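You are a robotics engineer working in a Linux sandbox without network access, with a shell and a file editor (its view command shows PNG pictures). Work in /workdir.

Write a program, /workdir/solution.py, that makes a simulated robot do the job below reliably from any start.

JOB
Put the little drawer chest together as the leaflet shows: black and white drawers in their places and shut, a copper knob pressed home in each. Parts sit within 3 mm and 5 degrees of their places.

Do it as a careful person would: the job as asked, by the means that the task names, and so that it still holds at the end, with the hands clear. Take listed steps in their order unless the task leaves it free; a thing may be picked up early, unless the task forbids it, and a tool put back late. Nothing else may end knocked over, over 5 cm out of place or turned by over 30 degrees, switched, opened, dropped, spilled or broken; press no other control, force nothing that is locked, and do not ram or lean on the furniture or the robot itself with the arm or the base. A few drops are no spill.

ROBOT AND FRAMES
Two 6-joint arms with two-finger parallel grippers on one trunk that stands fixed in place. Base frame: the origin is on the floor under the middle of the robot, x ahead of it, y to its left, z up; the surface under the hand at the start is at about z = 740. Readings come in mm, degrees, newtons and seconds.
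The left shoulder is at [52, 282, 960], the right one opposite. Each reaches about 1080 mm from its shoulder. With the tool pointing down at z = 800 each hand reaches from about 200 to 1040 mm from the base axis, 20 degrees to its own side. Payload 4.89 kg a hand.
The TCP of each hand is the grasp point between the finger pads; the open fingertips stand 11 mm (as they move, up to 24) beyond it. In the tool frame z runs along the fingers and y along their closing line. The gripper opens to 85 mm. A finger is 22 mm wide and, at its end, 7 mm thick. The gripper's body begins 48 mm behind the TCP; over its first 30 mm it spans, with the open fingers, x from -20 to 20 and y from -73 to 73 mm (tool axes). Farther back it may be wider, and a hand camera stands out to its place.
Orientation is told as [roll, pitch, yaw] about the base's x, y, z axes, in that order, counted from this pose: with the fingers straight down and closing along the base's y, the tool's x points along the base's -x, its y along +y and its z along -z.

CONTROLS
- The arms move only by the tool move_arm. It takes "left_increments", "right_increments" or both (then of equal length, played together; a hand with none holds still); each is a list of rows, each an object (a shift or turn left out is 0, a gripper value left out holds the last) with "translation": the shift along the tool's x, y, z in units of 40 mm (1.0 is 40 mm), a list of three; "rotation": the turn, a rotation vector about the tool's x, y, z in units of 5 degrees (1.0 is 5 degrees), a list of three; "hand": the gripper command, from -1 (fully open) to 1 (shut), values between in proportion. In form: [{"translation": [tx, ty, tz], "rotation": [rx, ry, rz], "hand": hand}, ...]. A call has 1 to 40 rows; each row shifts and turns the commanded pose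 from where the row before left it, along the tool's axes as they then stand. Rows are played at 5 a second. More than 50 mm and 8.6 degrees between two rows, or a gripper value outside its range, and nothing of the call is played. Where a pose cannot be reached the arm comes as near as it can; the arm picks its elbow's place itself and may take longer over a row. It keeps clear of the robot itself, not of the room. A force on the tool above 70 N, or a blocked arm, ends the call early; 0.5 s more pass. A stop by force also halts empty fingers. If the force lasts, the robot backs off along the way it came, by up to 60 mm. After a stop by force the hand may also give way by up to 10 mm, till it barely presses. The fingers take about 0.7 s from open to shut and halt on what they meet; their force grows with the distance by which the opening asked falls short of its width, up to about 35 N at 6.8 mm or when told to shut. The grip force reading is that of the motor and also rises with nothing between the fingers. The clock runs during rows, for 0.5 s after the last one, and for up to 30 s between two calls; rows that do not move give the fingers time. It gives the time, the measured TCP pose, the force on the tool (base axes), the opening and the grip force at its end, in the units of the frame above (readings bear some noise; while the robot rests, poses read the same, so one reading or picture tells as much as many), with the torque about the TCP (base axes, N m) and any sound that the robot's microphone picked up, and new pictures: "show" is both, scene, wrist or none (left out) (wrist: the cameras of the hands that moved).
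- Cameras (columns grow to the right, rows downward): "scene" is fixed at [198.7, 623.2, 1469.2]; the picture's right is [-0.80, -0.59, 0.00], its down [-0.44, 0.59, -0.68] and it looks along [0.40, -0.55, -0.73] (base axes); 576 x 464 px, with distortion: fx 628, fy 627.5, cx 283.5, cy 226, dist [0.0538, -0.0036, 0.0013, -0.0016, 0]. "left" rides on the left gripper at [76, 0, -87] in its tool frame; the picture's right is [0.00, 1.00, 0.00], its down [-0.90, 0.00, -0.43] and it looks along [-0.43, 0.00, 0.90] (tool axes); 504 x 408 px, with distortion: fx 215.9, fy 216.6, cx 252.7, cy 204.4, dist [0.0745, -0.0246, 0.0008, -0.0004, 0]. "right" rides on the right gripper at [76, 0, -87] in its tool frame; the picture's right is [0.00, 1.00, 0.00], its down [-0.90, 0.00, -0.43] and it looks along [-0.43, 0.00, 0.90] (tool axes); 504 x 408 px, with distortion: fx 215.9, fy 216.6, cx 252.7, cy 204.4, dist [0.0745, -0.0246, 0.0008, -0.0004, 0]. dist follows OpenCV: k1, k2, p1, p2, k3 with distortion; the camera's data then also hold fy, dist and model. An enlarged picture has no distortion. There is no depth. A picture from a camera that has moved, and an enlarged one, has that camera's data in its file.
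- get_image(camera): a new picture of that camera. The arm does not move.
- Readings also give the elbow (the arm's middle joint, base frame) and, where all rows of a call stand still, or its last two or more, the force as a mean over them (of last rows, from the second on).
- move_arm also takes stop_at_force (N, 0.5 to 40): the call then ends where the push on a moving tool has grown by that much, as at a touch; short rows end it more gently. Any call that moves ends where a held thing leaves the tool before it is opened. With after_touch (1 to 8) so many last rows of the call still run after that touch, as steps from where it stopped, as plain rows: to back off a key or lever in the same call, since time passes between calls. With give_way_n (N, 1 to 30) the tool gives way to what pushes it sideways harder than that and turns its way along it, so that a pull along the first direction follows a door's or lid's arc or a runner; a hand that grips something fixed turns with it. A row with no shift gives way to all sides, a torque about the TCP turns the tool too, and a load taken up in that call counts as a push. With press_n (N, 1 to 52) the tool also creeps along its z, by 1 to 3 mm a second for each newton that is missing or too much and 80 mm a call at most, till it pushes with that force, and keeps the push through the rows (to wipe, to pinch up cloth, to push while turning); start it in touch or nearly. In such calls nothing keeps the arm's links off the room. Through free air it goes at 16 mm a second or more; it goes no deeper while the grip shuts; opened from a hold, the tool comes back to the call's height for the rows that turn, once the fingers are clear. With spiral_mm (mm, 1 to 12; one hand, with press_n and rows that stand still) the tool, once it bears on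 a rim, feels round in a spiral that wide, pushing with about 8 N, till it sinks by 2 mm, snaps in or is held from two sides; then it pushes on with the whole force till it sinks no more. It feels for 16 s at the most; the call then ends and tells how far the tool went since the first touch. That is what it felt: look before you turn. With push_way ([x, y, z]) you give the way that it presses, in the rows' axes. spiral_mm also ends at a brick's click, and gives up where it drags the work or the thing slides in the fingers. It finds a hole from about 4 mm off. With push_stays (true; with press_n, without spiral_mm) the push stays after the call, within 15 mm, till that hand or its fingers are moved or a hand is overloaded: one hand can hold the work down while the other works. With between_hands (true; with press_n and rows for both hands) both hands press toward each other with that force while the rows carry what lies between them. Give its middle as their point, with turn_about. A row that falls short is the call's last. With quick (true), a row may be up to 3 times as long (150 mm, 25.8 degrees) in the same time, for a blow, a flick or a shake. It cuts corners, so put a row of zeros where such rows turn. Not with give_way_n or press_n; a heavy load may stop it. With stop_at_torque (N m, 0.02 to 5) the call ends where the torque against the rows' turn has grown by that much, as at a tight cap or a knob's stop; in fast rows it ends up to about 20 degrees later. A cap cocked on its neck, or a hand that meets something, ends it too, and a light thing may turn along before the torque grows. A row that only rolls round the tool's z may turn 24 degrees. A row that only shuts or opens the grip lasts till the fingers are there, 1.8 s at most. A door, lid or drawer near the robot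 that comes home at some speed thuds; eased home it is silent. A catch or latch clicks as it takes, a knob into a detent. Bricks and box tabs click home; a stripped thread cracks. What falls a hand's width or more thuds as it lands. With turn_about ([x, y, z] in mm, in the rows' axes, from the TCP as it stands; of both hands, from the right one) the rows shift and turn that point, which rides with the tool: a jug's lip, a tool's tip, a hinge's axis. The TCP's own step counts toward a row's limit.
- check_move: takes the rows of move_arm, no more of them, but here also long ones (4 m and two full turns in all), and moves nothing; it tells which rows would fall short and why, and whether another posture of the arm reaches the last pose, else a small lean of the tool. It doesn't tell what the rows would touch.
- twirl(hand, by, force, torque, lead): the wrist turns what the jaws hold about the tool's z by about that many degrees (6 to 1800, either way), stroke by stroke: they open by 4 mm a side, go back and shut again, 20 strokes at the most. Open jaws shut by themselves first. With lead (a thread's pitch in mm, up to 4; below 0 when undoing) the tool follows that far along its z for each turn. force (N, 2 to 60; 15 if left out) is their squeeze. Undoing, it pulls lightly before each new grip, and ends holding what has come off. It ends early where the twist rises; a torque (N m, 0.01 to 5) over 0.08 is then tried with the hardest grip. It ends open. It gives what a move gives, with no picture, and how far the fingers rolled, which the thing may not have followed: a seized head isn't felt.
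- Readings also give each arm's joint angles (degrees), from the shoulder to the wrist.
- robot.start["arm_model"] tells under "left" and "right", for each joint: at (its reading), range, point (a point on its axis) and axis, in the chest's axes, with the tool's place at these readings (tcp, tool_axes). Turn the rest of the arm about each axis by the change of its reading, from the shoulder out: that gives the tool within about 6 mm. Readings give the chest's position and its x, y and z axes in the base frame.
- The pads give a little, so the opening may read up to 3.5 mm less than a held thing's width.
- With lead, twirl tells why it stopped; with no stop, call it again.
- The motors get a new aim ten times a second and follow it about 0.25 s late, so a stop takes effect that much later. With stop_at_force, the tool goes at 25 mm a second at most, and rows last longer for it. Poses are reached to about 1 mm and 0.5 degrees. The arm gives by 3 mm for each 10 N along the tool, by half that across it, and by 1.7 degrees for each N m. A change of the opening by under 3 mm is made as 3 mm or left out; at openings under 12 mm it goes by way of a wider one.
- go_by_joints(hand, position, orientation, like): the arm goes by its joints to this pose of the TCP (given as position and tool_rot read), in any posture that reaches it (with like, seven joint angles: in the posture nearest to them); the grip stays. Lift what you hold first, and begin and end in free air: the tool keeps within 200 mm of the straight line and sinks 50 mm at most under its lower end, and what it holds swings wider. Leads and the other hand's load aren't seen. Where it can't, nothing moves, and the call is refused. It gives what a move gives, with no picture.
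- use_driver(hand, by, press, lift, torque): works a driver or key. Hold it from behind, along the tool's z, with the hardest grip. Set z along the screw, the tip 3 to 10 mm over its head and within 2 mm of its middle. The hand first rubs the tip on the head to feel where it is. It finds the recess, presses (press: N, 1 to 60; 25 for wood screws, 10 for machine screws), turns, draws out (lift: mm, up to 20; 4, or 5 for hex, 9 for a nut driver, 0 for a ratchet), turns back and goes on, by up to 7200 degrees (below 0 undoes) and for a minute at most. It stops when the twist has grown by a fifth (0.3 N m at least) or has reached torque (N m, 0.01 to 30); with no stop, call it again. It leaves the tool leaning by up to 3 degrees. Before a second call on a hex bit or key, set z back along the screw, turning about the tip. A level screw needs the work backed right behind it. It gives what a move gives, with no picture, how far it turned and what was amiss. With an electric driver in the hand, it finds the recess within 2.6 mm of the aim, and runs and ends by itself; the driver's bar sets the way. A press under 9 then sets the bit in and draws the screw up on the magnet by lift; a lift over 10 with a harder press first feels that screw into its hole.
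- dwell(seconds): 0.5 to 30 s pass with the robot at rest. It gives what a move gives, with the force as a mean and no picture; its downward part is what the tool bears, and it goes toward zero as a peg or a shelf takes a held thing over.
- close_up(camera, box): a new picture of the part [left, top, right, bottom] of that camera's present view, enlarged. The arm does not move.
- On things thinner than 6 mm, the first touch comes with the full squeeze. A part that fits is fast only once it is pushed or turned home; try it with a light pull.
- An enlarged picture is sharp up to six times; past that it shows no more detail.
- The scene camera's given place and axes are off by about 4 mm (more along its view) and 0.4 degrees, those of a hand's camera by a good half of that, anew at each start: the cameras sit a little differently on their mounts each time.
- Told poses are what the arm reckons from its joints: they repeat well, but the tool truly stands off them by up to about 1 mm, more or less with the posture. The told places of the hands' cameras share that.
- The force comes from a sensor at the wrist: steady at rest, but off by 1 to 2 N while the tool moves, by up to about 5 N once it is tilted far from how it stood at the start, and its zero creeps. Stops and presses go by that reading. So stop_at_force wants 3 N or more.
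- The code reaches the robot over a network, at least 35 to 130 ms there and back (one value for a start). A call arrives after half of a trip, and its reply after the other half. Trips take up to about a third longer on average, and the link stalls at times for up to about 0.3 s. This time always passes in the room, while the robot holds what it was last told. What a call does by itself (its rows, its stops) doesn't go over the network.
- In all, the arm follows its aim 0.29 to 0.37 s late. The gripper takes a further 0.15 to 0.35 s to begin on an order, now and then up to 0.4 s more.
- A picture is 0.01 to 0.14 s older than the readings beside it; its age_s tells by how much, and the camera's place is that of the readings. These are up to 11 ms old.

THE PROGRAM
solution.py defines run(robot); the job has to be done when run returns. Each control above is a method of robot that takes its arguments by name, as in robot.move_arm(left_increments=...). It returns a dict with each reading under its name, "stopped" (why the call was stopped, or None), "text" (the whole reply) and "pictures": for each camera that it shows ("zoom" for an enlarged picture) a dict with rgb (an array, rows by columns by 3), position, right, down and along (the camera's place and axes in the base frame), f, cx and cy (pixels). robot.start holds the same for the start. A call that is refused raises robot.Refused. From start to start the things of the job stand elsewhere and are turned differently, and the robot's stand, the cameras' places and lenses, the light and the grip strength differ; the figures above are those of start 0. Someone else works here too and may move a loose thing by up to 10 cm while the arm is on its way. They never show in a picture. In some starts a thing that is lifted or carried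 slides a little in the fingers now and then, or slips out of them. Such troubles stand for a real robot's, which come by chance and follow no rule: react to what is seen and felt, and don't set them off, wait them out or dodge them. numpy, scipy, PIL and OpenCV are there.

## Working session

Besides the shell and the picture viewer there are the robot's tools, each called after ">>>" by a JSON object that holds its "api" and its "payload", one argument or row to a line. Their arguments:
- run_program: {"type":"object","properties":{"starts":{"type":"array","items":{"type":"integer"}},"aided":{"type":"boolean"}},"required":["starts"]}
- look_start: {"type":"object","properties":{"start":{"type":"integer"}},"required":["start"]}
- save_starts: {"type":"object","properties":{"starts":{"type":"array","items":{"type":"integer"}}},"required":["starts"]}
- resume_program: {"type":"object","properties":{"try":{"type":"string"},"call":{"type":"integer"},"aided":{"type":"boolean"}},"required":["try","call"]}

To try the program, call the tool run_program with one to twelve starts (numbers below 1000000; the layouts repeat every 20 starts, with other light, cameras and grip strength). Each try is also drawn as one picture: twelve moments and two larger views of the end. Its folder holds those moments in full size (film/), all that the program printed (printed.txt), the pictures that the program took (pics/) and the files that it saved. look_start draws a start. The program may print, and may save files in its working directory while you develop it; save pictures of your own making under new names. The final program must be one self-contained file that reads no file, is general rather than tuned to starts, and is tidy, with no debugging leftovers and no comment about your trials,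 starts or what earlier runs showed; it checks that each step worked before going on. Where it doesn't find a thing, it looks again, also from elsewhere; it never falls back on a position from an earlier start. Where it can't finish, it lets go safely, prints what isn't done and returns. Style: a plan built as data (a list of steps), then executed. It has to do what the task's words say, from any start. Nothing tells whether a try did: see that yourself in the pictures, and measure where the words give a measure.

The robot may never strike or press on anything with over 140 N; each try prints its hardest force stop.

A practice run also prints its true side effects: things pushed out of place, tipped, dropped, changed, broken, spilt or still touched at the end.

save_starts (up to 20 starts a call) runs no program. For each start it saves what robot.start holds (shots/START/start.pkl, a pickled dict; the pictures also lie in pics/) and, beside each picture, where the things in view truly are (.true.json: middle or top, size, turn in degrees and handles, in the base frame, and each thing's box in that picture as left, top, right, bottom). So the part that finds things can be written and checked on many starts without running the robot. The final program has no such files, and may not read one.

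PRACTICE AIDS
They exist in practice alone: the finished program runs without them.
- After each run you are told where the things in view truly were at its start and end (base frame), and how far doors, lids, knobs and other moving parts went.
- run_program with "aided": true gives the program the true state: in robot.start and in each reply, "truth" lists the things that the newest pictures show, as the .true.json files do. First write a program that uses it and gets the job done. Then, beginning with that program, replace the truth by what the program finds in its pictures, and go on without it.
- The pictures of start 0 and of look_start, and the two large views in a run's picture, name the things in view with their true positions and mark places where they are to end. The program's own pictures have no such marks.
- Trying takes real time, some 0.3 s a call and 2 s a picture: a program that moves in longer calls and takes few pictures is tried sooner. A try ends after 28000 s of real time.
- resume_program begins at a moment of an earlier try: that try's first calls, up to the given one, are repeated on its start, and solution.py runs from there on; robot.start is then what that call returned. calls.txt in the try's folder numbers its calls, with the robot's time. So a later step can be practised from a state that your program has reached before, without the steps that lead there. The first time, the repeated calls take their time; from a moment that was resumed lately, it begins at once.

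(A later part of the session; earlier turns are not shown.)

View /workdir/v/m.png

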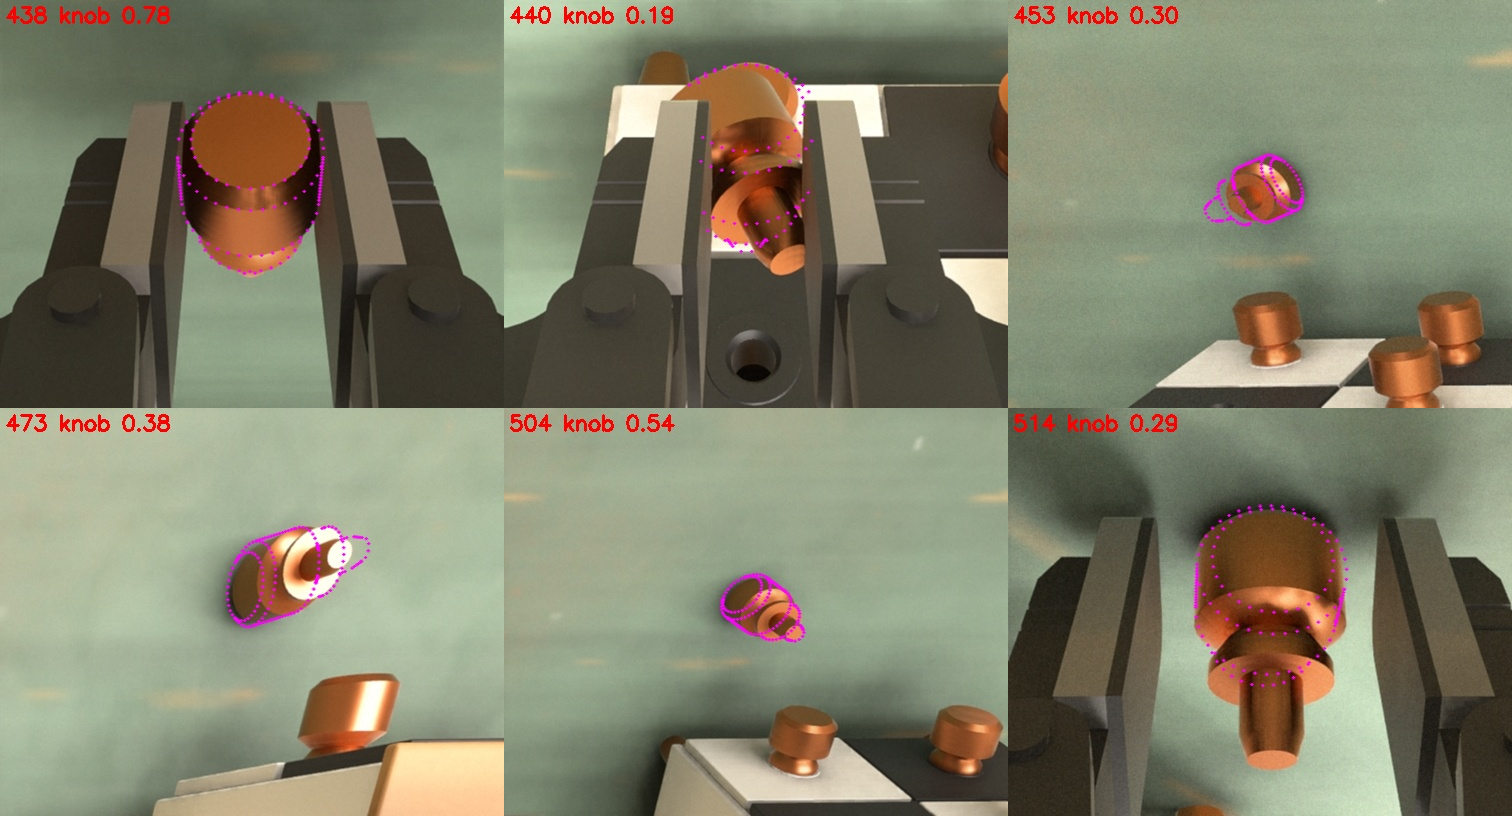

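```bash
cd /workdir && wc -l src/*.py && cat src/a_base.py src/b_arm.py src/c_shapes.py
```

```text
   59 src/a_base.py
   65 src/b_arm.py
  156 src/c_shapes.py
  126 src/d_vision.py
   85 src/e_spot.py
   93 src/f_scene.py
  259 src/g_arms.py
  149 src/h_job.py
  180 src/i_carry.py
   77 src/j_chest.py
  229 src/k_fit.py
   79 src/l_plan.py
   40 src/x_collect.py
   77 src/z_debug.py
 1674 total
"""Puts the little drawer chest together: four drawers into the frame, then a knob into each.

Lengths are in mm, angles in degrees, forces in newtons. Places are 4 x 4 frames in the robot's base
frame. A hand's frame has its origin at the TCP, z toward the wrist and x away from its camera. The
frames of the chest and the drawers lie under their middles with x from front to back; a knob's frame
lies at its middle with x toward the peg.
"""
import heapq
import itertools
from collections.abc import Callable
from contextlib import suppress
from dataclasses import dataclass

import cv2
import numpy as np
from numpy.linalg import inv, norm
from scipy.spatial.transform import Rotation

TABLE = 740.0
SIDES = {"left": 1, "right": -1}
HAND_TO_TOOL = np.diag([-1.0, 1.0, -1.0])


class Trouble(Exception):
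    """A step did not go as it should."""


# ---------------------------------------------------------------- frames

def frame(x=0.0, y=0.0, z=0.0, roll=0.0, pitch=0.0, yaw=0.0):
    place = np.eye(4)
    place[:3, :3] = Rotation.from_euler("xyz", [roll, pitch, yaw], degrees=True).as_matrix()
    place[:3, 3] = x, y, z
    return place


def figures(place):
    """The six figures that frame() takes."""
    return np.r_[place[:3, 3], Rotation.from_matrix(place[:3, :3]).as_euler("xyz", degrees=True)]


def apply(place, points):
    return np.asarray(points, float) @ place[:3, :3].T + place[:3, 3]


def wrap(angle):
    return (angle + 180.0) % 360.0 - 180.0


def apart(a, b):
    """The distance and the angle between two frames."""
    turn = Rotation.from_matrix(a[:3, :3].T @ b[:3, :3])
    return norm(a[:3, 3] - b[:3, 3]), np.degrees(turn.magnitude())


def raised(place, by):
    return frame(z=by) @ place


# ---------------------------------------------------------------- the shape of the arms

def fingertip(gap):
    """How far the fingertips stand beyond the TCP at this opening."""
    return np.sqrt(57.15 ** 2 - (gap / 2 - 4.9) ** 2) - 32.2


def hand_spheres(gap):
    """Rows of x, y, z and radius that cover the gripper and its camera."""
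    tip, y = -fingertip(gap), gap / 2
    elbow = np.array([y + 25, tip + 50])
    root = np.array([55 + gap / 12, 64 + gap / 3.6])
    half = [(x, y + 3.5, tip + z, 3.5) for x in (-7.5, 0, 7.5) for z in (3.5, 9, 15, 21, 27, 34)]
    half += [(x, y + 9, tip + z, 5) for x in (-4, 4) for z in (20, 28, 36)]
    half += [(x, y + 8, tip + 45, 8) for x in (-7, 7)]
    half += [(x, *(elbow + share * (root - elbow)), 8) for x in (-7, 7) for share in (0, 0.33, 0.67, 1)]
    half += [(x, y / 2 + 10, tip / 2 + 62, 12) for x in (-8, 8)] + [(0, 25, 90, 24)]
    half += [(47, y, z, 7) for y in (4, 11) for z in (87, 100, 113)]
    whole = [(0, 0, 115, 43), (0, 0, 155, 43), (0, 0, 195, 45), (-84, 0, 102, 25), (-55, 0, 125, 22)]
    return np.array(half + [(x, -y, z, r) for x, y, z, r in half] + whole)


def heading(side, place):
    """The direction of the arm's plane, in degrees, with the hand at this place."""
    x, y, _ = apply(place, [0, 0, 242]) - [60, 420 * SIDES[side], 0]
    return np.degrees(np.arctan2(y, x) + SIDES[side] * np.arcsin(134 / max(np.hypot(x, y), 134)))


def arm_spheres(side, place):
    """Spheres that cover the links with the hand at this place, and the reach to spare there in mm or degrees."""
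    up, back = np.array([0.0, 0.0, 1.0]), place[:3, 2]
    ahead, across = frame(yaw=heading(side, place))[:3, :2].T
    inward = -SIDES[side] * across
    base, wrist = np.array([60, 420 * SIDES[side], 960]), apply(place, [0, 0, 242])
    link = np.cross(across, back)
    link /= norm(link)
    fore = wrist - 100 * link - 134 * inward
    span = norm(fore - base)
    rise = np.arctan2((fore - base) @ up, (fore - base) @ ahead)
    rise += np.arccos(min((425 ** 2 + span ** 2 - 392 ** 2) / (2 * 425 * span), 1))
    elbow = base + 425 * (np.cos(rise) * ahead + np.sin(rise) * up)
    links = [(wrist - 20 * back, wrist + 25 * back, 48, 2), (wrist - 50 * link, wrist - 120 * link, 48, 3),
             (fore + 80 * inward, fore - 10 * inward, 48, 3), (fore, elbow, 50, 8),
             (elbow + 138 * inward, base + 138 * inward, 65, 6)]
    spheres = [(*point, radius) for a, b, radius, count in links for point in np.linspace(a, b, count)]
    twist = np.degrees(np.arccos(np.clip(link @ place[:3, 0], -1, 1)))
    return np.array(spheres), min(span - 220, 810 - span, 175 - twist)


def placed(place, spheres):
    return np.c_[apply(place, spheres[:, :3]), spheres[:, 3]]


def tween(side, places, step, turn):
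    """Frames along straight legs through these places; the hand never turns past the end of its wrist."""
    marks = [figures(place) for place in places]
    for mark, place in zip(marks, places):
        mark[5] = heading(side, place) + wrap(mark[5] - heading(side, place))
    legs = []
    for a, b in zip(marks, marks[1:]):
        count = int(max(norm(b[:3] - a[:3]) / step, norm(b[3:] - a[3:]) / turn)) + 1
        legs += [frame(*mark) for mark in np.linspace(a, b, count + 1)]
    return legs


# ---------------------------------------------------------------- the shapes of the things

def box(x0, x1, y0, y1, z0, z1):
    """A box as the frame at its middle and its half sizes."""
    return frame((x0 + x1) / 2, (y0 + y1) / 2, (z0 + z1) / 2), np.abs([x1 - x0, y1 - y0, z1 - z0]) / 2


def box_lines(solid):
    corners = apply(solid[0], solid[1] * list(itertools.product((-1, 1), repeat=3)))
    return [(corners[i], corners[i + bit]) for i in range(8) for bit in (1, 2, 4) if not i & bit]


def loop(*corners):
    return list(zip(corners, corners[1:] + corners[:1]))


def mirrored(lines):
    return lines + [np.multiply(line, [1, -1, 1]) for line in lines]


def dotted(lines, spacing):
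    """Rows of a point and the line's direction, all along these lines."""
    rows = []
    for a, b in np.array(lines, float):
        count = max(2, round(norm(b - a) / spacing))
        rows += [(*(a + (b - a) * (i + 1) / (count + 1)), *(b - a) / norm(b - a)) for i in range(count)]
    return np.array(rows)


def ring(x, z, radius, count):
    """The same for a circle about a line along x."""
    turns = np.linspace(0, 2 * np.pi, count, endpoint=False)
    return np.array([(x, radius * c, z + radius * s, 0, -s, c) for c, s in zip(np.cos(turns), np.sin(turns))])


CHEST_FRONT, CHEST_BACK, CHEST_TOP = -47.7, 48.2, 115.5
DRAWER_FRONT, HOLE_HEIGHT = -47.0, 21.0
KNOB_END, KNOB_TIP = -15.5, 15.5
KNOB_PROFILE = np.array([(KNOB_END, 8), (-13.5, 10), (-2.2, 10), (0.7, 6), (4, 8), (5.5, 8),
                         (5.51, 3.95), (12, 3.95), (KNOB_TIP, 2.7)])
KNOB_HEAD = [(x, y, 0) for x in range(-13, -2, 2) for y in range(-7, 8, 2)]
KNOB_HOME = frame(DRAWER_FRONT - 6, 0, HOLE_HEIGHT)
GRIP_WIDTH = {"drawer": 56.4, "knob": 20.0}
RESTING_HEIGHT = {"chest": 0.0, "drawer": 0.0, "knob": 10.0, "block": 0.0}

SOLIDS = {
    "chest": [box(-50.4, 50.4, -66.7, 66.7, 111.5, CHEST_TOP), box(CHEST_FRONT, CHEST_BACK, -63.7, 63.7, 16, 111.5)],
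    "drawer": [box(DRAWER_FRONT, -43.2, -29.9, 29.9, 0, 44), box(-43.2, 42, -28.2, 28.2, 0, 40),
               box(42, 47, -26.2, 26.2, 2, 38)],
    "knob": [box(KNOB_END, 5.5, -10, 10, -10, 10), box(5.5, KNOB_TIP, -4, 4, -4, 4)],
    "block": [box(-90, 90, -20, 20, 0, 16)],
}
SOLIDS["chest"] += [box(x - 7, x + 7, y - 7, y + 7, 0, 16) for x in (-38, 38) for y in (-52, 52)]

CUBBY_LINES = mirrored([line for low, high in ((19.5, 62), (65.5, 108)) for line in loop(
    (CHEST_FRONT, 1.8, low), (CHEST_FRONT, 60.2, low), (CHEST_FRONT, 60.2, high), (CHEST_FRONT, 1.8, high))])
DIVIDER_LINES = mirrored([((CHEST_FRONT, 1.8, 22), (CHEST_FRONT, 1.8, 102))]
                         + [((CHEST_FRONT, 4, z), (CHEST_FRONT, 56, z)) for z in (62, 65.5)])
EDGES = {
    "chest": dotted(box_lines(SOLIDS["chest"][0]) + box_lines(SOLIDS["chest"][1]) + CUBBY_LINES, 4),
    "drawer": np.r_[
        dotted(box_lines(SOLIDS["drawer"][0]) + box_lines(SOLIDS["drawer"][2])[-2:]
               + mirrored([((-43.2, 28.2, 0), (42, 28.2, 0)), ((-43.2, 28.2, 40), (42, 28.2, 40)),
                           ((42, 28.2, 0), (42, 28.2, 40)), ((47, 26.2, 2), (47, 26.2, 38)),
                           ((-43.2, 25.2, 40), (41.8, 25.2, 40)), ((41.8, 0, 40), (41.8, 25.2, 40))]), 3.5),
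        ring(DRAWER_FRONT - 0.7, HOLE_HEIGHT, 5.1, 20)],
    "block": dotted(box_lines(SOLIDS["block"][0]), 5),
}


def knob_edges(eye):
    """The rims and the outline of a knob that can be seen from this eye, in the knob's frame."""
    lines = []
    for (x0, r0), (x1, r1) in zip(KNOB_PROFILE, KNOB_PROFILE[1:]):
        graze = (r0 + (r1 - r0) / (x1 - x0) * (eye[0] - x0)) / np.hypot(*eye[1:])
        if abs(graze) < 1:
            for turn in np.arctan2(eye[2], eye[1]) + np.array([-1, 1]) * np.arccos(graze):
                lines.append([(x, r * np.cos(turn), r * np.sin(turn)) for x, r in ((x0, r0), (x1, r1))])
    rims = [ring(x, 0, r, int(4 * r)) for x, r in KNOB_PROFILE[[0, 1, 2, 5, 8]]]
    edges = np.vstack(rims + ([dotted(lines, 0.8)] if lines else []))
    toward = (eye - edges[:, :3]) / norm(eye - edges[:, :3], axis=1, keepdims=True)
    trail = edges[:, None, :3] + np.arange(0.7, 32, 0.7)[:, None] * toward[:, None]
    inside = norm(trail[..., 1:], axis=2) < np.interp(trail[..., 0], *KNOB_PROFILE.T, left=0, right=0) - 0.08
    return edges[~inside.any(axis=1)]


def finger_edges(gap):
    tip, y = -fingertip(gap), gap / 2
    root = tip + 37.5
    return dotted(mirrored([
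        ((-11, y + 1.4, tip + 5), (-11, y + 1.4, root)), ((-11, y + 6.5, tip + 5), (-11, y + 6.5, root)),
        ((11, y, tip + 5), (11, y, root)), ((-11, y + 1.4, root), (-11, y + 6.5, root)),
        ((-6, y, tip), (6, y, tip)), ((-11, y, tip + 3.7), (-11, y + 6.5, tip + 3.7))]), 0.8)


def hand_solids(gap):
    """Boxes that cover what the hand hides from its own camera."""
    tip, y = -fingertip(gap), gap / 2
    fingers = [box(-width, width, side * y, side * (y + thick), tip + low, 55)
               for side in (-1, 1) for width, thick, low in ((11, 7, 0), (8, 14, 14), (16, 34, 40))]
    knuckle = np.array([0, y / 2 + 40 + gap / 24, tip / 2 + 57 + gap / 7.2, gap * 0.8 - 55])
    knuckles = [(frame(*knuckle * [1, side, 1, side]), np.array([15, 9, 32])) for side in (-1, 1)]
    return fingers + knuckles + [box(-20, 20, -75, 75, 53, 80)]


def moved(place, solids):
    return [(place @ middle, half) for middle, half in solids]


def hidden(points, eye, solids):
    """Which points lie behind one of these boxes."""
    behind = np.zeros(len(points), bool)
    for middle, half in solids:
        start = apply(inv(middle), points)
        way = apply(inv(middle), eye) - start + 1e-9
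        enter, leave = np.sort([(0.35 - half - start) / way, (half - 0.35 - start) / way], axis=0)
        behind |= (leave.min(axis=1) > np.maximum(enter.max(axis=1), 0)) & (enter.max(axis=1) < 1)
    return behind


def clearance(spheres, solids):
    """The least distance between these spheres and these boxes."""
    least = np.inf
    for middle, half in solids:
        beyond = np.abs((spheres[:, :3] - middle[:3, 3]) @ middle[:3, :3]) - half
        distance = norm(np.maximum(beyond, 0), axis=1) + np.minimum(beyond.max(axis=1), 0)
        least = min(least, (distance - spheres[:, 3]).min())
    return least


@dataclass(eq=False)
class Thing:
    kind: str
    place: np.ndarray
    colour: str = ""
    seen_from: np.ndarray = None

    @property
    def solids(self):
        return moved(self.place, SOLIDS[self.kind])

    @property
    def points(self):
        """Spheres of no size all through it, in its own frame."""
        points = [apply(middle, list(itertools.product(*[np.linspace(-h, h, int(h / 7) + 2) for h in half])))
                  for middle, half in SOLIDS[self.kind]]
        return np.pad(np.vstack(points), ((0, 0), (0, 1)))

    def edges(self, place, eye):
        """Its edges that it does not hide itself, were it at this place."""
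        eye = apply(inv(place), eye)
        if self.kind == "knob":
            return knob_edges(eye)
        return EDGES[self.kind][~hidden(EDGES[self.kind][:, :3], eye, SOLIDS[self.kind])]
```

```bash
cd /workdir && cat src/d_vision.py src/e_spot.py src/f_scene.py
```

```text
# ---------------------------------------------------------------- pictures

def edge_field(rgb, blur):
    """For each pixel a complex number: its size tells how clear an edge is, its angle is twice the normal's."""
    smooth = cv2.GaussianBlur(np.sqrt(rgb + 8), (0, 0), blur)
    slope = cv2.Sobel(smooth, -1, 1, 0) + 1j * cv2.Sobel(smooth, -1, 0, 1)
    power = (np.abs(slope) ** 2).sum(axis=2)
    return (slope ** 2).sum(axis=2) / (power + 4 * np.median(power[power > 1e-6]) + 0.5)


def sample(image, pixels):
    pixels = np.atleast_2d(pixels[..., 0]), np.atleast_2d(pixels[..., 1])
    return cv2.remap(image, *np.float32(pixels), cv2.INTER_LINEAR, borderMode=cv2.BORDER_REPLICATE)


def camera_frame(picture):
    return np.vstack([np.column_stack([picture[key] for key in ("right", "down", "along", "position")]), (0, 0, 0, 1)])


class View:
    """An enlarged picture, which has no distortion, and the camera that took it."""

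    def __init__(self, picture, correction, solids):
        self.rgb = picture["rgb"].astype(np.float32)
        self.size = np.array(self.rgb.shape[1::-1])
        self.axes = camera_frame(picture)[:3, :3]
        self.eye = picture["position"] + correction
        self.focal, self.centre = picture["f"], np.array([picture["cx"], picture["cy"]])
        self.solids = solids
        self.field = edge_field(self.rgb, 0.9)

    def project(self, points):
        seen = (np.asarray(points, float) - self.eye) @ self.axes
        return self.centre + self.focal * seen[..., :2] / np.maximum(seen[..., 2:], 1)

    def shows(self, points, border=3):
        pixels = self.project(points)
        return ((pixels > border) & (pixels < self.size - border)).all(axis=-1)

    def at_height(self, pixel, z):
        way = self.axes @ np.r_[(pixel - self.centre) / self.focal, 1]
        return self.eye + way * (z - self.eye[2]) / way[2]

    def colour(self, points):
        return np.median(sample(self.rgb, self.project(points))[0], axis=0)

    def trace(self, edges, place):
        """Where these edges fall, their normals, and how the six figures of a small move shift them."""
        pixels = self.project(apply(place, edges[:, :3]))
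        along = (self.project(apply(place, edges[:, :3] + 0.1 * edges[:, 3:])) - pixels) @ [1, 1j]
        shifts = [self.project(apply(place @ frame(*nudge), edges[:, :3])) - pixels for nudge in 0.1 * np.eye(6)]
        return pixels, 1j * along / (np.abs(along) + 1e-9), 10 * np.stack(shifts, axis=2)

    def match(self, pixels, normals, blur):
        """How well the picture's edges agree with these, from -1 to 1, for each set of pixels."""
        field = cv2.GaussianBlur(np.dstack([self.field.real, self.field.imag]).astype(np.float32), (0, 0), blur)
        return ((sample(field, pixels) @ [1, 1j]) * np.conj(normals ** 2)).real.mean(axis=1)

    def offsets(self, pixels, normals, reach):
        """How far along each normal the nearest clear edge lies, and where there is one."""
        steps = np.arange(-reach - 1, reach + 1.1, 0.5)
        smooth = cv2.GaussianBlur(np.sqrt(self.rgb + 8), (0, 0), 0.7)
        lines = [(pixels @ [1, 1j])[:, None] + (steps + aside) * normals[:, None] for aside in (-1.5j, 0, 1.5j)]
        profile = sum(sample(smooth, np.dstack([line.real, line.imag])) for line in lines) / 3
        slope = norm(profile[:, 2:] - profile[:, :-2], axis=2)
        before, here, after, steps = slope[:, :-2], slope[:, 1:-1], slope[:, 2:], steps[2:-2]
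        merit = ((here > before) & (here >= after) & (here > 0.2)) * np.sqrt(here) * np.exp(-(steps / reach) ** 2)
        exact = steps + 0.25 * (before - after) / np.minimum(before - 2 * here + after, -1e-6)
        return exact[np.arange(len(pixels)), merit.argmax(axis=1)], merit.max(axis=1) > 0

    def search(self, edges, place, span, radius):
        """The best place on a grid that shifts the edges by up to this many pixels."""
        pixels, normals, shifts = self.trace(edges[::1 + len(edges) // 150], place)
        pitch = radius / 3 / np.abs(shifts).max(axis=1).mean(axis=0)
        counts = np.minimum(np.round(span / pitch), 3) * (span > 1)
        grid = pitch * np.array(list(itertools.product(*[np.arange(-count, count + 1) for count in counts])))
        trials = pixels + np.einsum("npk,gk->gnp", shifts, grid)
        return place @ frame(*grid[self.match(trials, normals, max(radius / 6, 1)).argmax()])

    def refine(self, edges, place, guess, span):
        """Least squares on the distances to the picture's edges, with a pull toward the guess."""
        stiffness = np.diag(1 / (span + 1e-4) ** 2)
        for reach in (4, 3, 2, 2):
            pixels, normals, shifts = self.trace(edges, place)
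            offsets, found = self.offsets(pixels, normals, reach)
            effect = shifts[:, 0] * normals.real[:, None] + shifts[:, 1] * normals.imag[:, None]
            step, astray = np.zeros(6), figures(inv(guess) @ place)
            for _ in range(6):
                weighted = effect.T * found / (1 + (3 * (offsets - effect @ step) / reach) ** 2) / 4
                step = np.linalg.solve(weighted @ effect + stiffness, weighted @ offsets - stiffness @ astray)
            place = place @ frame(*step)
        return place

    def fit(self, edges_at, guess, span, solids=()):
        """Moves a shape from the guess till its edges lie on the picture's; gives its place and the match.

        span tells how far each of the six figures may be off. Near and far searches are both tried.
        """
        def in_sight(place):
            edges = edges_at(place, self.eye)
            points = apply(place, edges[:, :3])
            sight = edges[:, :3] - apply(inv(place), self.eye)
            end_on = np.abs((sight * edges[:, 3:]).sum(axis=1)) > 0.965 * norm(sight, axis=1)
            return edges[self.shows(points) & ~end_on & ~hidden(points, self.eye, solids)]

        def attempt(radii):
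            place = guess
            for radius in radii:
                place = self.search(expected, place, span, radius)
            edges = in_sight(place)
            if len(edges) < 20:
                return guess, 0.0
            place = self.refine(edges, place, guess, span)
            lengthwise = np.abs(edges[:, 3]) > 0.7
            groups = [group for group in (edges[lengthwise], edges[~lengthwise]) if len(group) >= 10]
            matches = [self.match(*self.trace(group, place)[:2], 0.5)[0] for group in (edges, *groups)]
            return place, min(matches[0], min(matches) + 0.15) - 0.04 * norm(figures(inv(guess) @ place)[:3] / span[:3])

        span, expected = np.array(span, float), in_sight(guess)
        if len(expected) < 20:
            return guess, 0.0
        widest = (np.abs(self.trace(expected, guess)[2]).max(axis=1).mean(axis=0) * span).max()
        radii = np.geomspace(max(widest, 6), 6, 2 + int(np.log(max(widest, 6) / 6)))
        return max((attempt(radii[first:]) for first in range(len(radii))), key=lambda fit: fit[1])


# ---------------------------------------------------------------- spotting things in an overview

CELL, CELLS = 2.0, 400
FAR_HALF = 600.0
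TOP_FACES = {"chest": (100.8, 133.4, CHEST_TOP), "block": (180, 40, 16), "drawer": (90, 55, 41)}


def from_above(view, height):
    """The view laid flat on a level plane, rows along x and columns along y, and each cell's point."""
    steps = CELL * (np.arange(CELLS) - CELLS / 2)
    points = view.at_height(view.size / 2, TABLE + height) + np.dstack(np.meshgrid(steps, steps, 0, indexing="ij"))
    return sample(view.rgb, view.project(points)), points


def padded(solids, by):
    return [(middle, half + by) for middle, half in solids]


def uncovered(mask, points, view, solids):
    """The mask without the cells that are out of the view or behind these boxes."""
    mask = mask & view.shows(points)
    mask[mask] = ~hidden(points[mask], view.eye, padded(solids, 4))
    return mask


def spot_faces(view, length, width, height):
    """Frames on the table under level rectangles of this size and height, the clearest first."""
    rgb, points = from_above(view, height)
    field = edge_field(rgb, 0.6) * view.shows(points)
    best, best_yaw = np.zeros((CELLS, CELLS), np.float32), np.zeros((CELLS, CELLS))
    for yaw in range(0, 180, 4):
        turn = cv2.getRotationMatrix2D((CELLS / 2, CELLS / 2), -yaw, 1)
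        aligned = cv2.warpAffine(np.float32((field * np.exp(2j * np.radians(yaw))).real), turn, (CELLS, CELLS))
        ends = cv2.dilate(cv2.blur(-aligned, (int(width / CELL), 1)), np.ones((3, 1)))
        sides = cv2.dilate(cv2.blur(aligned, (1, int(length / CELL))), np.ones((1, 3)))
        four = [np.roll(image, s * round(size / CELL / 2), axis)
                for axis, (image, size) in enumerate(((ends, length), (sides, width))) for s in (-1, 1)]
        score = (np.min(four, axis=0) + np.mean(four, axis=0)) / 2
        score = cv2.warpAffine(score, turn, (CELLS, CELLS), flags=cv2.WARP_INVERSE_MAP | cv2.INTER_LINEAR)
        best_yaw[score > best] = yaw
        best = np.maximum(best, score)
    found = []
    while best.max() > 0.6 and len(found) < 8:
        cell = np.unravel_index(best.argmax(), best.shape)
        found.append(frame(*points[cell][:2], TABLE, yaw=best_yaw[cell]))
        best[norm(points - points[cell], axis=2) < 0.7 * width] = 0
    return found


def redness(rgb):
    return (rgb[..., 0] + 5) / (rgb[..., 2] + 5)


def coppery(rgb):
    return rgb[..., 0] > 1.25 * rgb[..., 1]


def spot_knobs(view, solids):
    """Frames at the small copper-coloured patches."""
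    rgb, points = from_above(view, RESTING_HEIGHT["knob"])
    copper = coppery(rgb) & (redness(rgb) > 1.7 * redness(np.median(view.rgb, axis=(0, 1))))
    copper = cv2.morphologyEx(np.uint8(uncovered(copper, points, view, solids)), cv2.MORPH_CLOSE, np.ones((3, 3)))
    count, labels = cv2.connectedComponents(copper)
    patches = [points[labels == label] for label in range(1, count)]
    return [frame(*patch.mean(axis=0)) for patch in patches if 200 < len(patch) * CELL ** 2 < 1400]


def spot_leaflet_feet(view, solids):
    """The ends of straight edges across the table's far half that are longer than any part, the nearest first."""
    rgb, points = from_above(view, 0)
    edges = uncovered(edge_field(rgb, 0.6).real < -0.75, points, view, solids)
    lines = cv2.HoughLinesP(np.uint8(edges), 1, np.pi / 360, 80, minLineLength=200 / CELL, maxLineGap=3)
    ends = [points[line[0, [1, 3]], line[0, [0, 2]]] for line in ([] if lines is None else lines)]
    across = [pair for pair in ends if np.ptp(pair[:, 0]) < 0.25 * np.ptp(pair[:, 1]) and pair[0, 0] > FAR_HALF]
    return sorted(across, key=lambda pair: pair[:, 0].sum())


def leaflet_solid(foot):
    """A thick slab under the sloping face of a leaflet that stands on this line."""
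    a, b = sorted(foot, key=lambda end: end[1])
    yaw = np.degrees(np.arctan2(a[0] - b[0], b[1] - a[1]))
    half = norm(b - a) / 2 + 8
    return moved(frame(*(a + b) / 2, pitch=22, yaw=yaw), [box(-2, 200, -half, half, 0, 300)])[0]


# ---------------------------------------------------------------- what is known of the table

SHUT = -4.5


@dataclass(eq=False)
class Slot:
    """A place in the chest and what has been put there."""
    name: str
    colour: str
    y: float
    z: float
    drawer: Thing = None
    knob: Thing = None
    pressed: bool = False

    def seat(self, chest):
        return chest.place @ frame(SHUT, self.y, self.z)


def leaflet_slots():
    """The drawers' places in the leaflet's order; left and right as seen from the front."""
    return [Slot("bottom left", "black", 31, 20), Slot("bottom right", "white", -31, 20),
            Slot("top left", "white", 31, 66), Slot("top right", "black", -31, 66)]


class Scene:
    def __init__(self):
        self.chest = Thing("chest", frame())
        self.slots = leaflet_slots()
        self.loose, self.leaflets = [], []
        self.chest_seen = self.front_known = False

    @property
    def fitted(self):
        return [thing for slot in self.slots for thing in (slot.drawer, slot.knob) if thing]

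    @property
    def parts(self):
        return [thing for thing in self.loose if thing.kind != "block"]

    @property
    def things(self):
        return self.loose + ([self.chest] + self.fitted if self.chest_seen else [])

    @property
    def fixtures(self):
        """The boxes of what has to stay where it is."""
        return self.solids(without=[thing for thing in self.things if thing.kind != "block"])

    def assembly(self, site=None):
        """The boxes of the chest and of what sits in it, as they are or as they would be at a site."""
        solids = [solid for thing in [self.chest, *self.fitted] for solid in thing.solids]
        return solids if site is None else moved(site @ inv(self.chest.place), solids)

    def solids(self, without=()):
        solids = [solid for thing in self.things if thing not in without for solid in thing.solids]
        return solids + [leaflet_solid(foot) for foot in self.leaflets]

    def lying(self, kind, colour=""):
        return [thing for thing in self.loose if (thing.kind, thing.colour) == (kind, colour)]

    def missing(self):
        """The kinds of part that are still needed and not all found."""
        needed = [("drawer", slot.colour) for slot in self.slots if not slot.drawer]
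        needed += [("knob", "") for slot in self.slots if not slot.knob]
        short = {kind for kind, colour in needed if len(self.lying(kind, colour)) < needed.count((kind, colour))}
        return short if self.chest_seen else short | {"chest"}

    def update(self, thing, place):
        """Notes a thing's new place; what sits in it goes along."""
        riders = self.fitted if thing is self.chest else [s.knob for s in self.slots if s.drawer is thing and s.knob]
        for rider in riders:
            rider.place = place @ inv(thing.place) @ rider.place
        thing.place = place

    def forget_false_parts(self):
        """What seemed to lie behind the chest or a leaflet was a fitted part or a printed one."""
        cover = padded(self.solids(without=self.loose), 3)
        self.loose = [thing for thing in self.loose if not hidden(thing.place[None, :3, 3], thing.seen_from, cover)[0]]

    def add_leaflet(self, foot, eye):
        """Joins a piece of a leaflet's foot to a known one; lines printed on a known leaflet are left out."""
        for index, known in enumerate(self.leaflets):
            ends = np.array(sorted([*known, *foot], key=lambda end: end[1]))
            line = np.interp(ends[:, 1], ends[[0, -1], 1], ends[[0, -1], 0])
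            if np.ptp(ends[:, 1]) < 450 and np.abs(ends[:, 0] - line).max() < 8:
                self.leaflets[index] = ends[[0, -1]]
                return
        if not hidden(foot.mean(axis=0, keepdims=True), eye, [leaflet_solid(known) for known in self.leaflets])[0]:
            self.leaflets.append(foot)
```

```bash
cd /workdir && cat src/g_arms.py src/h_job.py
```

```text
# ---------------------------------------------------------------- moving and looking

OPEN = 85.0
OPENING = {"drawer": 67.0, "knob": 29.0}
ROWS_A_CALL = 40
LATTICE, DETOUR = 20.0, 400.0
MOST_SLIDE = {"drawer": 22.0, "knob": 10.0}


def row(a, b):
    """The row of move_arm that leads from one hand frame to the next."""
    step = inv(a) @ b
    turn = Rotation.from_matrix(step[:3, :3]).as_rotvec(degrees=True)
    return {"translation": (HAND_TO_TOOL @ step[:3, 3] / 40).tolist(), "rotation": (HAND_TO_TOOL @ turn / 5).tolist()}


def at_level(place, z):
    return raised(place, z - place[2, 3])


def search_lattice(side, start, goal, free):
    """Neighbouring free places from the start to beside the goal, shifted and turned in stages; or None."""
    stages = tween(side, [start, goal], np.inf, 15.0)
    target = np.r_[(goal - start)[:2, 3] / LATTICE, len(stages) - 1]
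    moves = [(x, y, 0) for x in (-1, 0, 1) for y in (-1, 0, 1) if x or y] + [(0, 0, -1), (0, 0, 1)]
    queue, seen = [(0.0, (0, 0, 0), 0.0, [])], {(0, 0, 0)}
    while queue and len(seen) < 6000:
        _, node, cost, trail = heapq.heappop(queue)
        place = stages[node[2]].copy()
        place[:2, 3] = start[:2, 3] + LATTICE * np.array(node[:2])
        if not free(place):
            continue
        if norm(target - node) < 1:
            return [*trail, place]
        for move in moves:
            beside, further = tuple(np.add(node, move)), cost + norm(move)
            detour = LATTICE * (norm(beside[:2]) + norm(target[:2] - beside[:2]) - norm(target[:2]))
            if beside not in seen and 0 <= beside[2] < len(stages) and detour < DETOUR:
                seen.add(beside)
                heapq.heappush(queue, (further + 2 * norm(target - beside), beside, further, [*trail, place]))
    return None


def find_way(side, start, goal, free):
    """The corners of a free way between two places at one level, or None."""
    def straight(a, b):
        return all(map(free, tween(side, [a, b], 12, 6.0)))

    trail = [start] if straight(start, goal) else search_lattice(side, start, goal, free)
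    if trail is None:
        return None
    way, ahead = [start], [*trail[1:], goal]
    while ahead:
        skip = next((count for count in range(len(ahead) - 1, 0, -1) if straight(way[-1], ahead[count])), 0)
        way, ahead = [*way, ahead[skip]], ahead[skip + 1:]
    return way


class Link:
    """The robot and its newest readings."""

    def __init__(self, robot):
        self.robot, self.reading = robot, dict(robot.start)

    def call(self, control, **arguments):
        try:
            self.reading = {**self.reading, **getattr(self.robot, control)(**arguments)}
        except self.robot.Refused as refusal:
            raise Trouble(f"{control} was refused: {refusal}") from refusal
        return self.reading


class Arm:
    def __init__(self, side, link, scene):
        self.side, self.link, self.scene = side, link, scene
        self.other = None
        self.rest = frame(380, 600 * SIDES[side], 1100)
        self.held = self.in_hand = None
        self.heard = ""
        self.offset = np.zeros(6)
        self.lens = link.reading["pictures"][side]
        self.camera = inv(self.place) @ camera_frame(self.lens)
        self.correction = None

    def reads(self, name):
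        return self.link.reading[f"{self.side}_{name}"]

    @property
    def told(self):
        return np.r_[self.reads("position"), self.reads("tool_rot")]

    @property
    def place(self):
        """Where the hand is, in step with the place that its camera last told."""
        return frame(*self.told + self.offset)

    @property
    def gap(self):
        return self.reads("finger_gap")

    @property
    def parked(self):
        return apart(self.place, self.rest)[0] < 20

    @property
    def load_height(self):
        return placed(self.held.place, self.held.points)[:, 2].min() - TABLE

    @property
    def load(self):
        """Spheres for what is held, in the hand's frame: as it sits, and as it would hang if it slid down."""
        slides = (0, MOST_SLIDE[self.held.kind]) if self.held else ()
        return [placed(self.in_hand @ frame(z=-slide), self.held.points) for slide in slides]

    def room(self, place, gap, solids, other=None, load=(), reserve=9.0):
        """How far the arm, with a load of spheres in its hand, would stay from these boxes and the other arm.

        It has no room where it has less than the reserve of its reach to spare.
        """
        links, spare = arm_spheres(self.side, place)
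        if spare < reserve:
            return -np.inf
        mine = np.r_[placed(place, np.vstack([hand_spheres(gap), *load])), links]
        other = self.other.rest if other is None else other
        theirs = np.r_[placed(other, hand_spheres(OPEN)[-5:]), arm_spheres(self.other.side, other)[0]]
        between = norm(mine[:, None, :3] - theirs[:, :3], axis=2) - mine[:, 3:] - theirs[:, 3]
        return min(clearance(mine, solids), between.min() - 15)

    def play(self, rows, **options):
        """Plays rows; tells whether they ran to their end."""
        self.heard = ""
        for start in range(0, len(rows), ROWS_A_CALL):
            options[f"{self.side}_increments"] = rows[start:start + ROWS_A_CALL]
            reply = self.link.call("move_arm", **options)
            self.heard += " ".join(line for line in reply["text"].splitlines() if line.startswith("heard"))
            if self.held:
                self.held.place = self.place @ self.in_hand
                if self.gap < GRIP_WIDTH[self.held.kind] - 6:
                    kind, self.held = self.held.kind, None
                    raise Trouble(f"the {kind} slipped out of the {self.side} hand")
            if reply["stopped"]:
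                return False
        return True

    def rows(self, places, step, gap=None):
        frames = tween(self.side, [self.place, *places], step, 7.0)
        hand = {} if gap is None else {"hand": 1 - 2 * gap / OPEN}
        return [{**row(a, b), **hand} for a, b in zip(frames, frames[1:])] + [hand] * 2

    def move(self, *places, step=40.0, gap=None):
        """Goes through these places in free air."""
        if not self.play(self.rows(places, step, gap)):
            raise Trouble(f"the {self.side} arm was stopped: {self.link.reading['stopped']}")
        if apart(self.place, places[-1])[0] > 25:
            raise Trouble(f"the {self.side} arm fell short")

    def settle(self, place):
        """Goes exactly to a place nearby."""
        for _ in range(3):
            distance, angle = apart(self.place, place)
            if distance < 0.45 and angle < 0.45:
                return
            self.move(place, step=10)

    def feel(self, place, force, step=5.0):
        """Goes slowly toward a place; tells whether it got there without meeting this force."""
        return self.play(self.rows([place], step), stop_at_force=force)

    def set_gap(self, gap):
        self.play([{"hand": 1 - 2 * gap / OPEN}])

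    def set_down(self):
        """Lowers the held thing till it rests. Opens a little first, so that it comes to rest between the fingers."""
        self.feel(raised(self.place, -self.load_height - 2.5), force=4, step=2)
        kind, self.held = self.held.kind, None
        self.set_gap(GRIP_WIDTH[kind] + 4)
        self.set_gap(OPENING[kind])

    def levels(self, goal):
        """Heights to travel at, the best first: an empty hand keeps high, a load stays close over the table."""
        z = self.place[2, 3]
        if self.held:
            over_things = np.array([20, 44, CHEST_TOP, 180]) + MOST_SLIDE[self.held.kind]
            return z - self.load_height + 12 + np.r_[0, over_things]
        return max(z, goal[2, 3], TABLE + 170), TABLE + 250, TABLE + 170, TABLE + 350

    def travel(self, goal, gap=None):
        """Goes up or down, across and to the goal, clear of all that is known and of the other arm."""
        solids, other, load = self.scene.solids(without=[self.held]), self.other.place, self.load
        width = self.gap if gap is None else gap

        def room(place):
            return self.room(place, width, solids, other, load, reserve=0)

        def free(place):
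            """A wide berth is wanted, but less of it close to a cramped start or goal."""
            wanted = min(cramped - 1 + norm(place[:2, 3] - end[:2, 3]) / 5 for end, cramped in ends)
            return room(place) > np.clip(wanted, 1, 9)

        ends = [(end, room(end)) for end in (self.place, goal)]
        for level in self.levels(goal):
            start, above = at_level(self.place, level), at_level(goal, level)
            down = tween(self.side, [self.place, start], 12, 6.0) if level < self.place[2, 3] else []
            if all(room(place) > 0.5 for place in down + tween(self.side, [above, goal], 12, 6.0)):
                if way := find_way(self.side, start, above, free):
                    if abs(width - self.gap) > 3:
                        self.move(start)
                        self.set_gap(gap)
                    return self.move(*way, goal, step=20 if self.held else 40)
        raise Trouble(f"no free way for the {self.side} arm")

    def hop(self, goal, gap):
        """Goes straight to a goal near by if the way is free, else over the top."""
        solids = self.scene.solids()
        way = tween(self.side, [self.place, goal], 8, 5.0)
        if any(self.room(place, width, solids, self.other.place) < 4 for place in way for width in (gap, self.gap)):
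            return self.travel(goal, gap)
        self.move(goal, step=20, gap=gap)
        self.set_gap(gap)

    def park(self):
        if not self.parked:
            self.travel(self.rest, gap=OPEN)

    def take_turn(self):
        """Sends the other arm out of the way."""
        self.other.park()

    def close_up(self, window):
        picture = self.link.call("close_up", camera=self.side, box=[int(edge) for edge in window])["pictures"]["zoom"]
        self.offset = figures(camera_frame(picture) @ inv(self.camera)) - self.told
        if self.held:
            self.held.place = self.place @ self.in_hand
        correction = self.place[:3, :3] @ (np.zeros(3) if self.correction is None else self.correction)
        return View(picture, correction, moved(self.place, hand_solids(self.gap)))

    def look_at(self, thing, around=10.0):
        """A close-up of a thing and this much around it."""
        corners = [end for solid in padded(thing.solids, around) for line in box_lines(solid) for end in line]
        seen = apply(inv(self.place @ self.camera), corners)
        pixels = self.lens["f"] * seen[:, :2] / np.maximum(seen[:, 2:], 20) + [self.lens["cx"], self.lens["cy"]]
        size = np.array(self.lens["rgb"].shape[1::-1])
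        low, high = np.clip([pixels.min(axis=0), pixels.max(axis=0)], 0, size)
        half = size / 2 * max(1 / 6, *(high - low) / size)
        middle = np.clip((low + high) / 2, half, size - half)
        return self.close_up([*middle - half, *middle + half])

    def calibrate(self):
        """Finds how the camera sits on its mount from where the open fingers show, before any good background."""
        for shift in ((0, 0), (40, 0), (0, 40), (-40, 0), (0, -40)):
            self.move(self.rest @ frame(*shift), gap=OPEN)
            view, edges = self.close_up([112, 160, 392, 387]), finger_edges(self.gap)
            place, match = view.fit(lambda *_: edges, self.place, (8, 8, 8, 0.3, 0.3, 0.3))
            if match > 0.6:
                self.correction = -(inv(self.place) @ place)[:3, 3]
                return
        raise Trouble(f"the {self.side} camera does not show its fingers well")


# ---------------------------------------------------------------- finding the things

OVERVIEWS = [(side, frame(x, y * SIDES[side], 1120)) for stops in (
    ((500, 370), (700, 370), (700, 120), (500, 120)), ((600, 250), (780, 200), (600, 20), (400, 150)))
    for side in SIDES for x, y in stops]
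WORK_AREA = np.array([(250, -520), (960, 660)])
GOOD_MATCH = {"chest": 0.55, "drawer": 0.55, "knob": 0.42, "block": 0.7}
ON_TABLE = (8, 8, 3, 0, 0, 8)


def resting(kind, place):
    x, y, *_, yaw = figures(place)
    return frame(x, y, TABLE + RESTING_HEIGHT[kind], yaw=yaw)


class Job:
    """The robot, its two arms and what it knows."""

    def __init__(self, robot):
        self.link, self.scene = Link(robot), Scene()
        self.left, self.right = (Arm(side, self.link, self.scene) for side in SIDES)
        self.left.other, self.right.other = self.right, self.left
        self.arms = {"left": self.left, "right": self.right}
        self.surveyed = self.inspected = self.troubled = False

    def nearest_arms(self, place):
        return (self.left, self.right) if place[1, 3] > 40 else (self.right, self.left)

    def best_fit(self, view, thing, guesses, span):
        solids = view.solids + self.scene.solids(without=[thing])
        return max((view.fit(thing.edges, guess, span, solids) for guess in guesses), key=lambda fit: fit[1])

    def locate(self, arm, thing, span=ON_TABLE, guesses=None, view=None):
        """The exact place of a thing that is about where it is thought to be."""
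        view = view or arm.look_at(thing)
        if guesses is None:
            guesses = [resting(thing.kind, thing.place) if span is ON_TABLE else thing.place]
        place, match = self.best_fit(view, thing, guesses, span)
        if match < 0.8 * GOOD_MATCH[thing.kind]:
            raise Trouble(f"the {thing.kind} is not where it was expected")
        return place

    def measure(self, arm, thing, span=ON_TABLE, guesses=None):
        self.scene.update(thing, self.locate(arm, thing, span, guesses))


def park(job):
    for arm in sorted(job.arms.values(), key=lambda arm: -SIDES[arm.side] * arm.place[1, 3]):
        arm.park()


def calibrate(job):
    park(job)
    for arm in job.arms.values():
        if arm.correction is None:
            arm.calibrate()


def drawer_colour(view, drawer):
    inside = view.colour(apply(drawer.place, [(x, y, 40) for x in range(-40, 41, 5) for y in range(-24, 25, 6)]))
    return "white" if inside.mean() > 0.8 * np.median(view.rgb) else "black"


def examine(job, arm, kind, guess):
    """Takes a close look at something that was spotted, and notes it if it is what it seemed."""
    scene, thing = job.scene, Thing(kind, guess)
    view = arm.look_at(thing, around=14)
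    thing.seen_from = view.eye
    turns = range(0, 360, 30) if kind == "knob" else (0, 180)
    span = (10, 10, 1, 0, 0, 18) if kind == "knob" else (9, 9, 2, 0, 0, 7)
    thing.place, match = job.best_fit(view, thing, [guess @ frame(yaw=turn) for turn in turns], span)
    if match < GOOD_MATCH[kind] or clearance(placed(thing.place, thing.points), scene.solids()) < -6:
        return
    if kind == "chest":
        if apart(thing.place, scene.chest.place)[1] > 90:
            thing.place = thing.place @ frame(yaw=180)
        scene.update(scene.chest, thing.place)
        scene.chest_seen, scene.front_known = True, False
        scene.forget_false_parts()
    elif kind != "knob" or coppery(view.colour(apply(thing.place, KNOB_HEAD))):
        thing.colour = drawer_colour(view, thing) if kind == "drawer" else ""
        scene.loose.append(thing)


def scan(job, arm):
    """Notes all new things that show from where the hand is."""
    scene, view = job.scene, arm.close_up([84, 0, 420, 272])

    def try_out(kind, guesses, height):
        for guess in guesses:
            inside = ((WORK_AREA[0] < guess[:2, 3]) & (guess[:2, 3] < WORK_AREA[1])).all()
            wanted = kind in scene.missing() or (kind == "block" and not scene.lying("block"))
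            if inside and wanted and not hidden(apply(guess, [(0, 0, height)]), view.eye, padded(scene.solids(), 3))[0]:
                examine(job, arm, kind, guess)

    for foot in spot_leaflet_feet(view, view.solids + [solid for thing in scene.things for solid in thing.solids]):
        scene.add_leaflet(foot, view.eye)
    scene.forget_false_parts()
    for kind, face in TOP_FACES.items():
        try_out(kind, spot_faces(view, *face), face[2])
    try_out("knob", spot_knobs(view, view.solids + scene.solids()), 0)


def face_chest(job, turn):
    """Brings a hand to where its camera sees the face of the chest that is this far round; gives the arm."""
    for arm, back in itertools.product(job.nearest_arms(job.scene.chest.place), (130, 90, 50)):
        place = job.scene.chest.place @ frame(yaw=turn) @ frame(-back, 0, 190, pitch=-back / 6)
        if arm.room(place, OPEN, job.scene.solids()) > 10:
            arm.take_turn()
            arm.travel(place, gap=OPEN)
            return arm
    raise Trouble("no hand can get a view of the chest")


def survey(job):
    """Looks over the whole table afresh, and from more places while something is missing."""
    scene = job.scene
    scene.loose, scene.chest_seen = [], False
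    for count, (side, place) in enumerate(OVERVIEWS):
        if count >= len(OVERVIEWS) / 2 and not scene.missing():
            break
        arm = job.arms[side]
        arm.take_turn()
        arm.travel(place, gap=OPEN)
        scan(job, arm)
    for turn in range(0, 360, 90):
        if scene.chest_seen and scene.missing():
            with suppress(Trouble):
                scan(job, face_chest(job, turn))
    if scene.missing():
        raise Trouble("not found: " + ", ".join(sorted(scene.missing())))
    job.surveyed = True


def find_front(job):
    """Looks at the long face of the chest that is nearer to the robot: it has the dividers or it has not."""
    scene, chest = job.scene, job.scene.chest
    turn = 0 if chest.place[0, 0] > 0 else 180
    arm = face_chest(job, turn)
    if not scene.fitted:
        view, facing = arm.look_at(chest), chest.place @ frame(yaw=turn)
        back, _ = job.best_fit(view, chest, [resting("chest", facing) @ frame(yaw=180)], ON_TABLE)
        facing, cross = back @ frame(yaw=180), dotted(DIVIDER_LINES, 3)
        cross = cross[~hidden(apply(facing, cross[:, :3]), view.eye, view.solids + scene.solids([chest]))]
        chest.place = facing if view.match(*view.trace(cross, facing)[:2], 1.5)[0] > 0.3 else back
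    job.measure(arm, chest)
    scene.front_known = True
```

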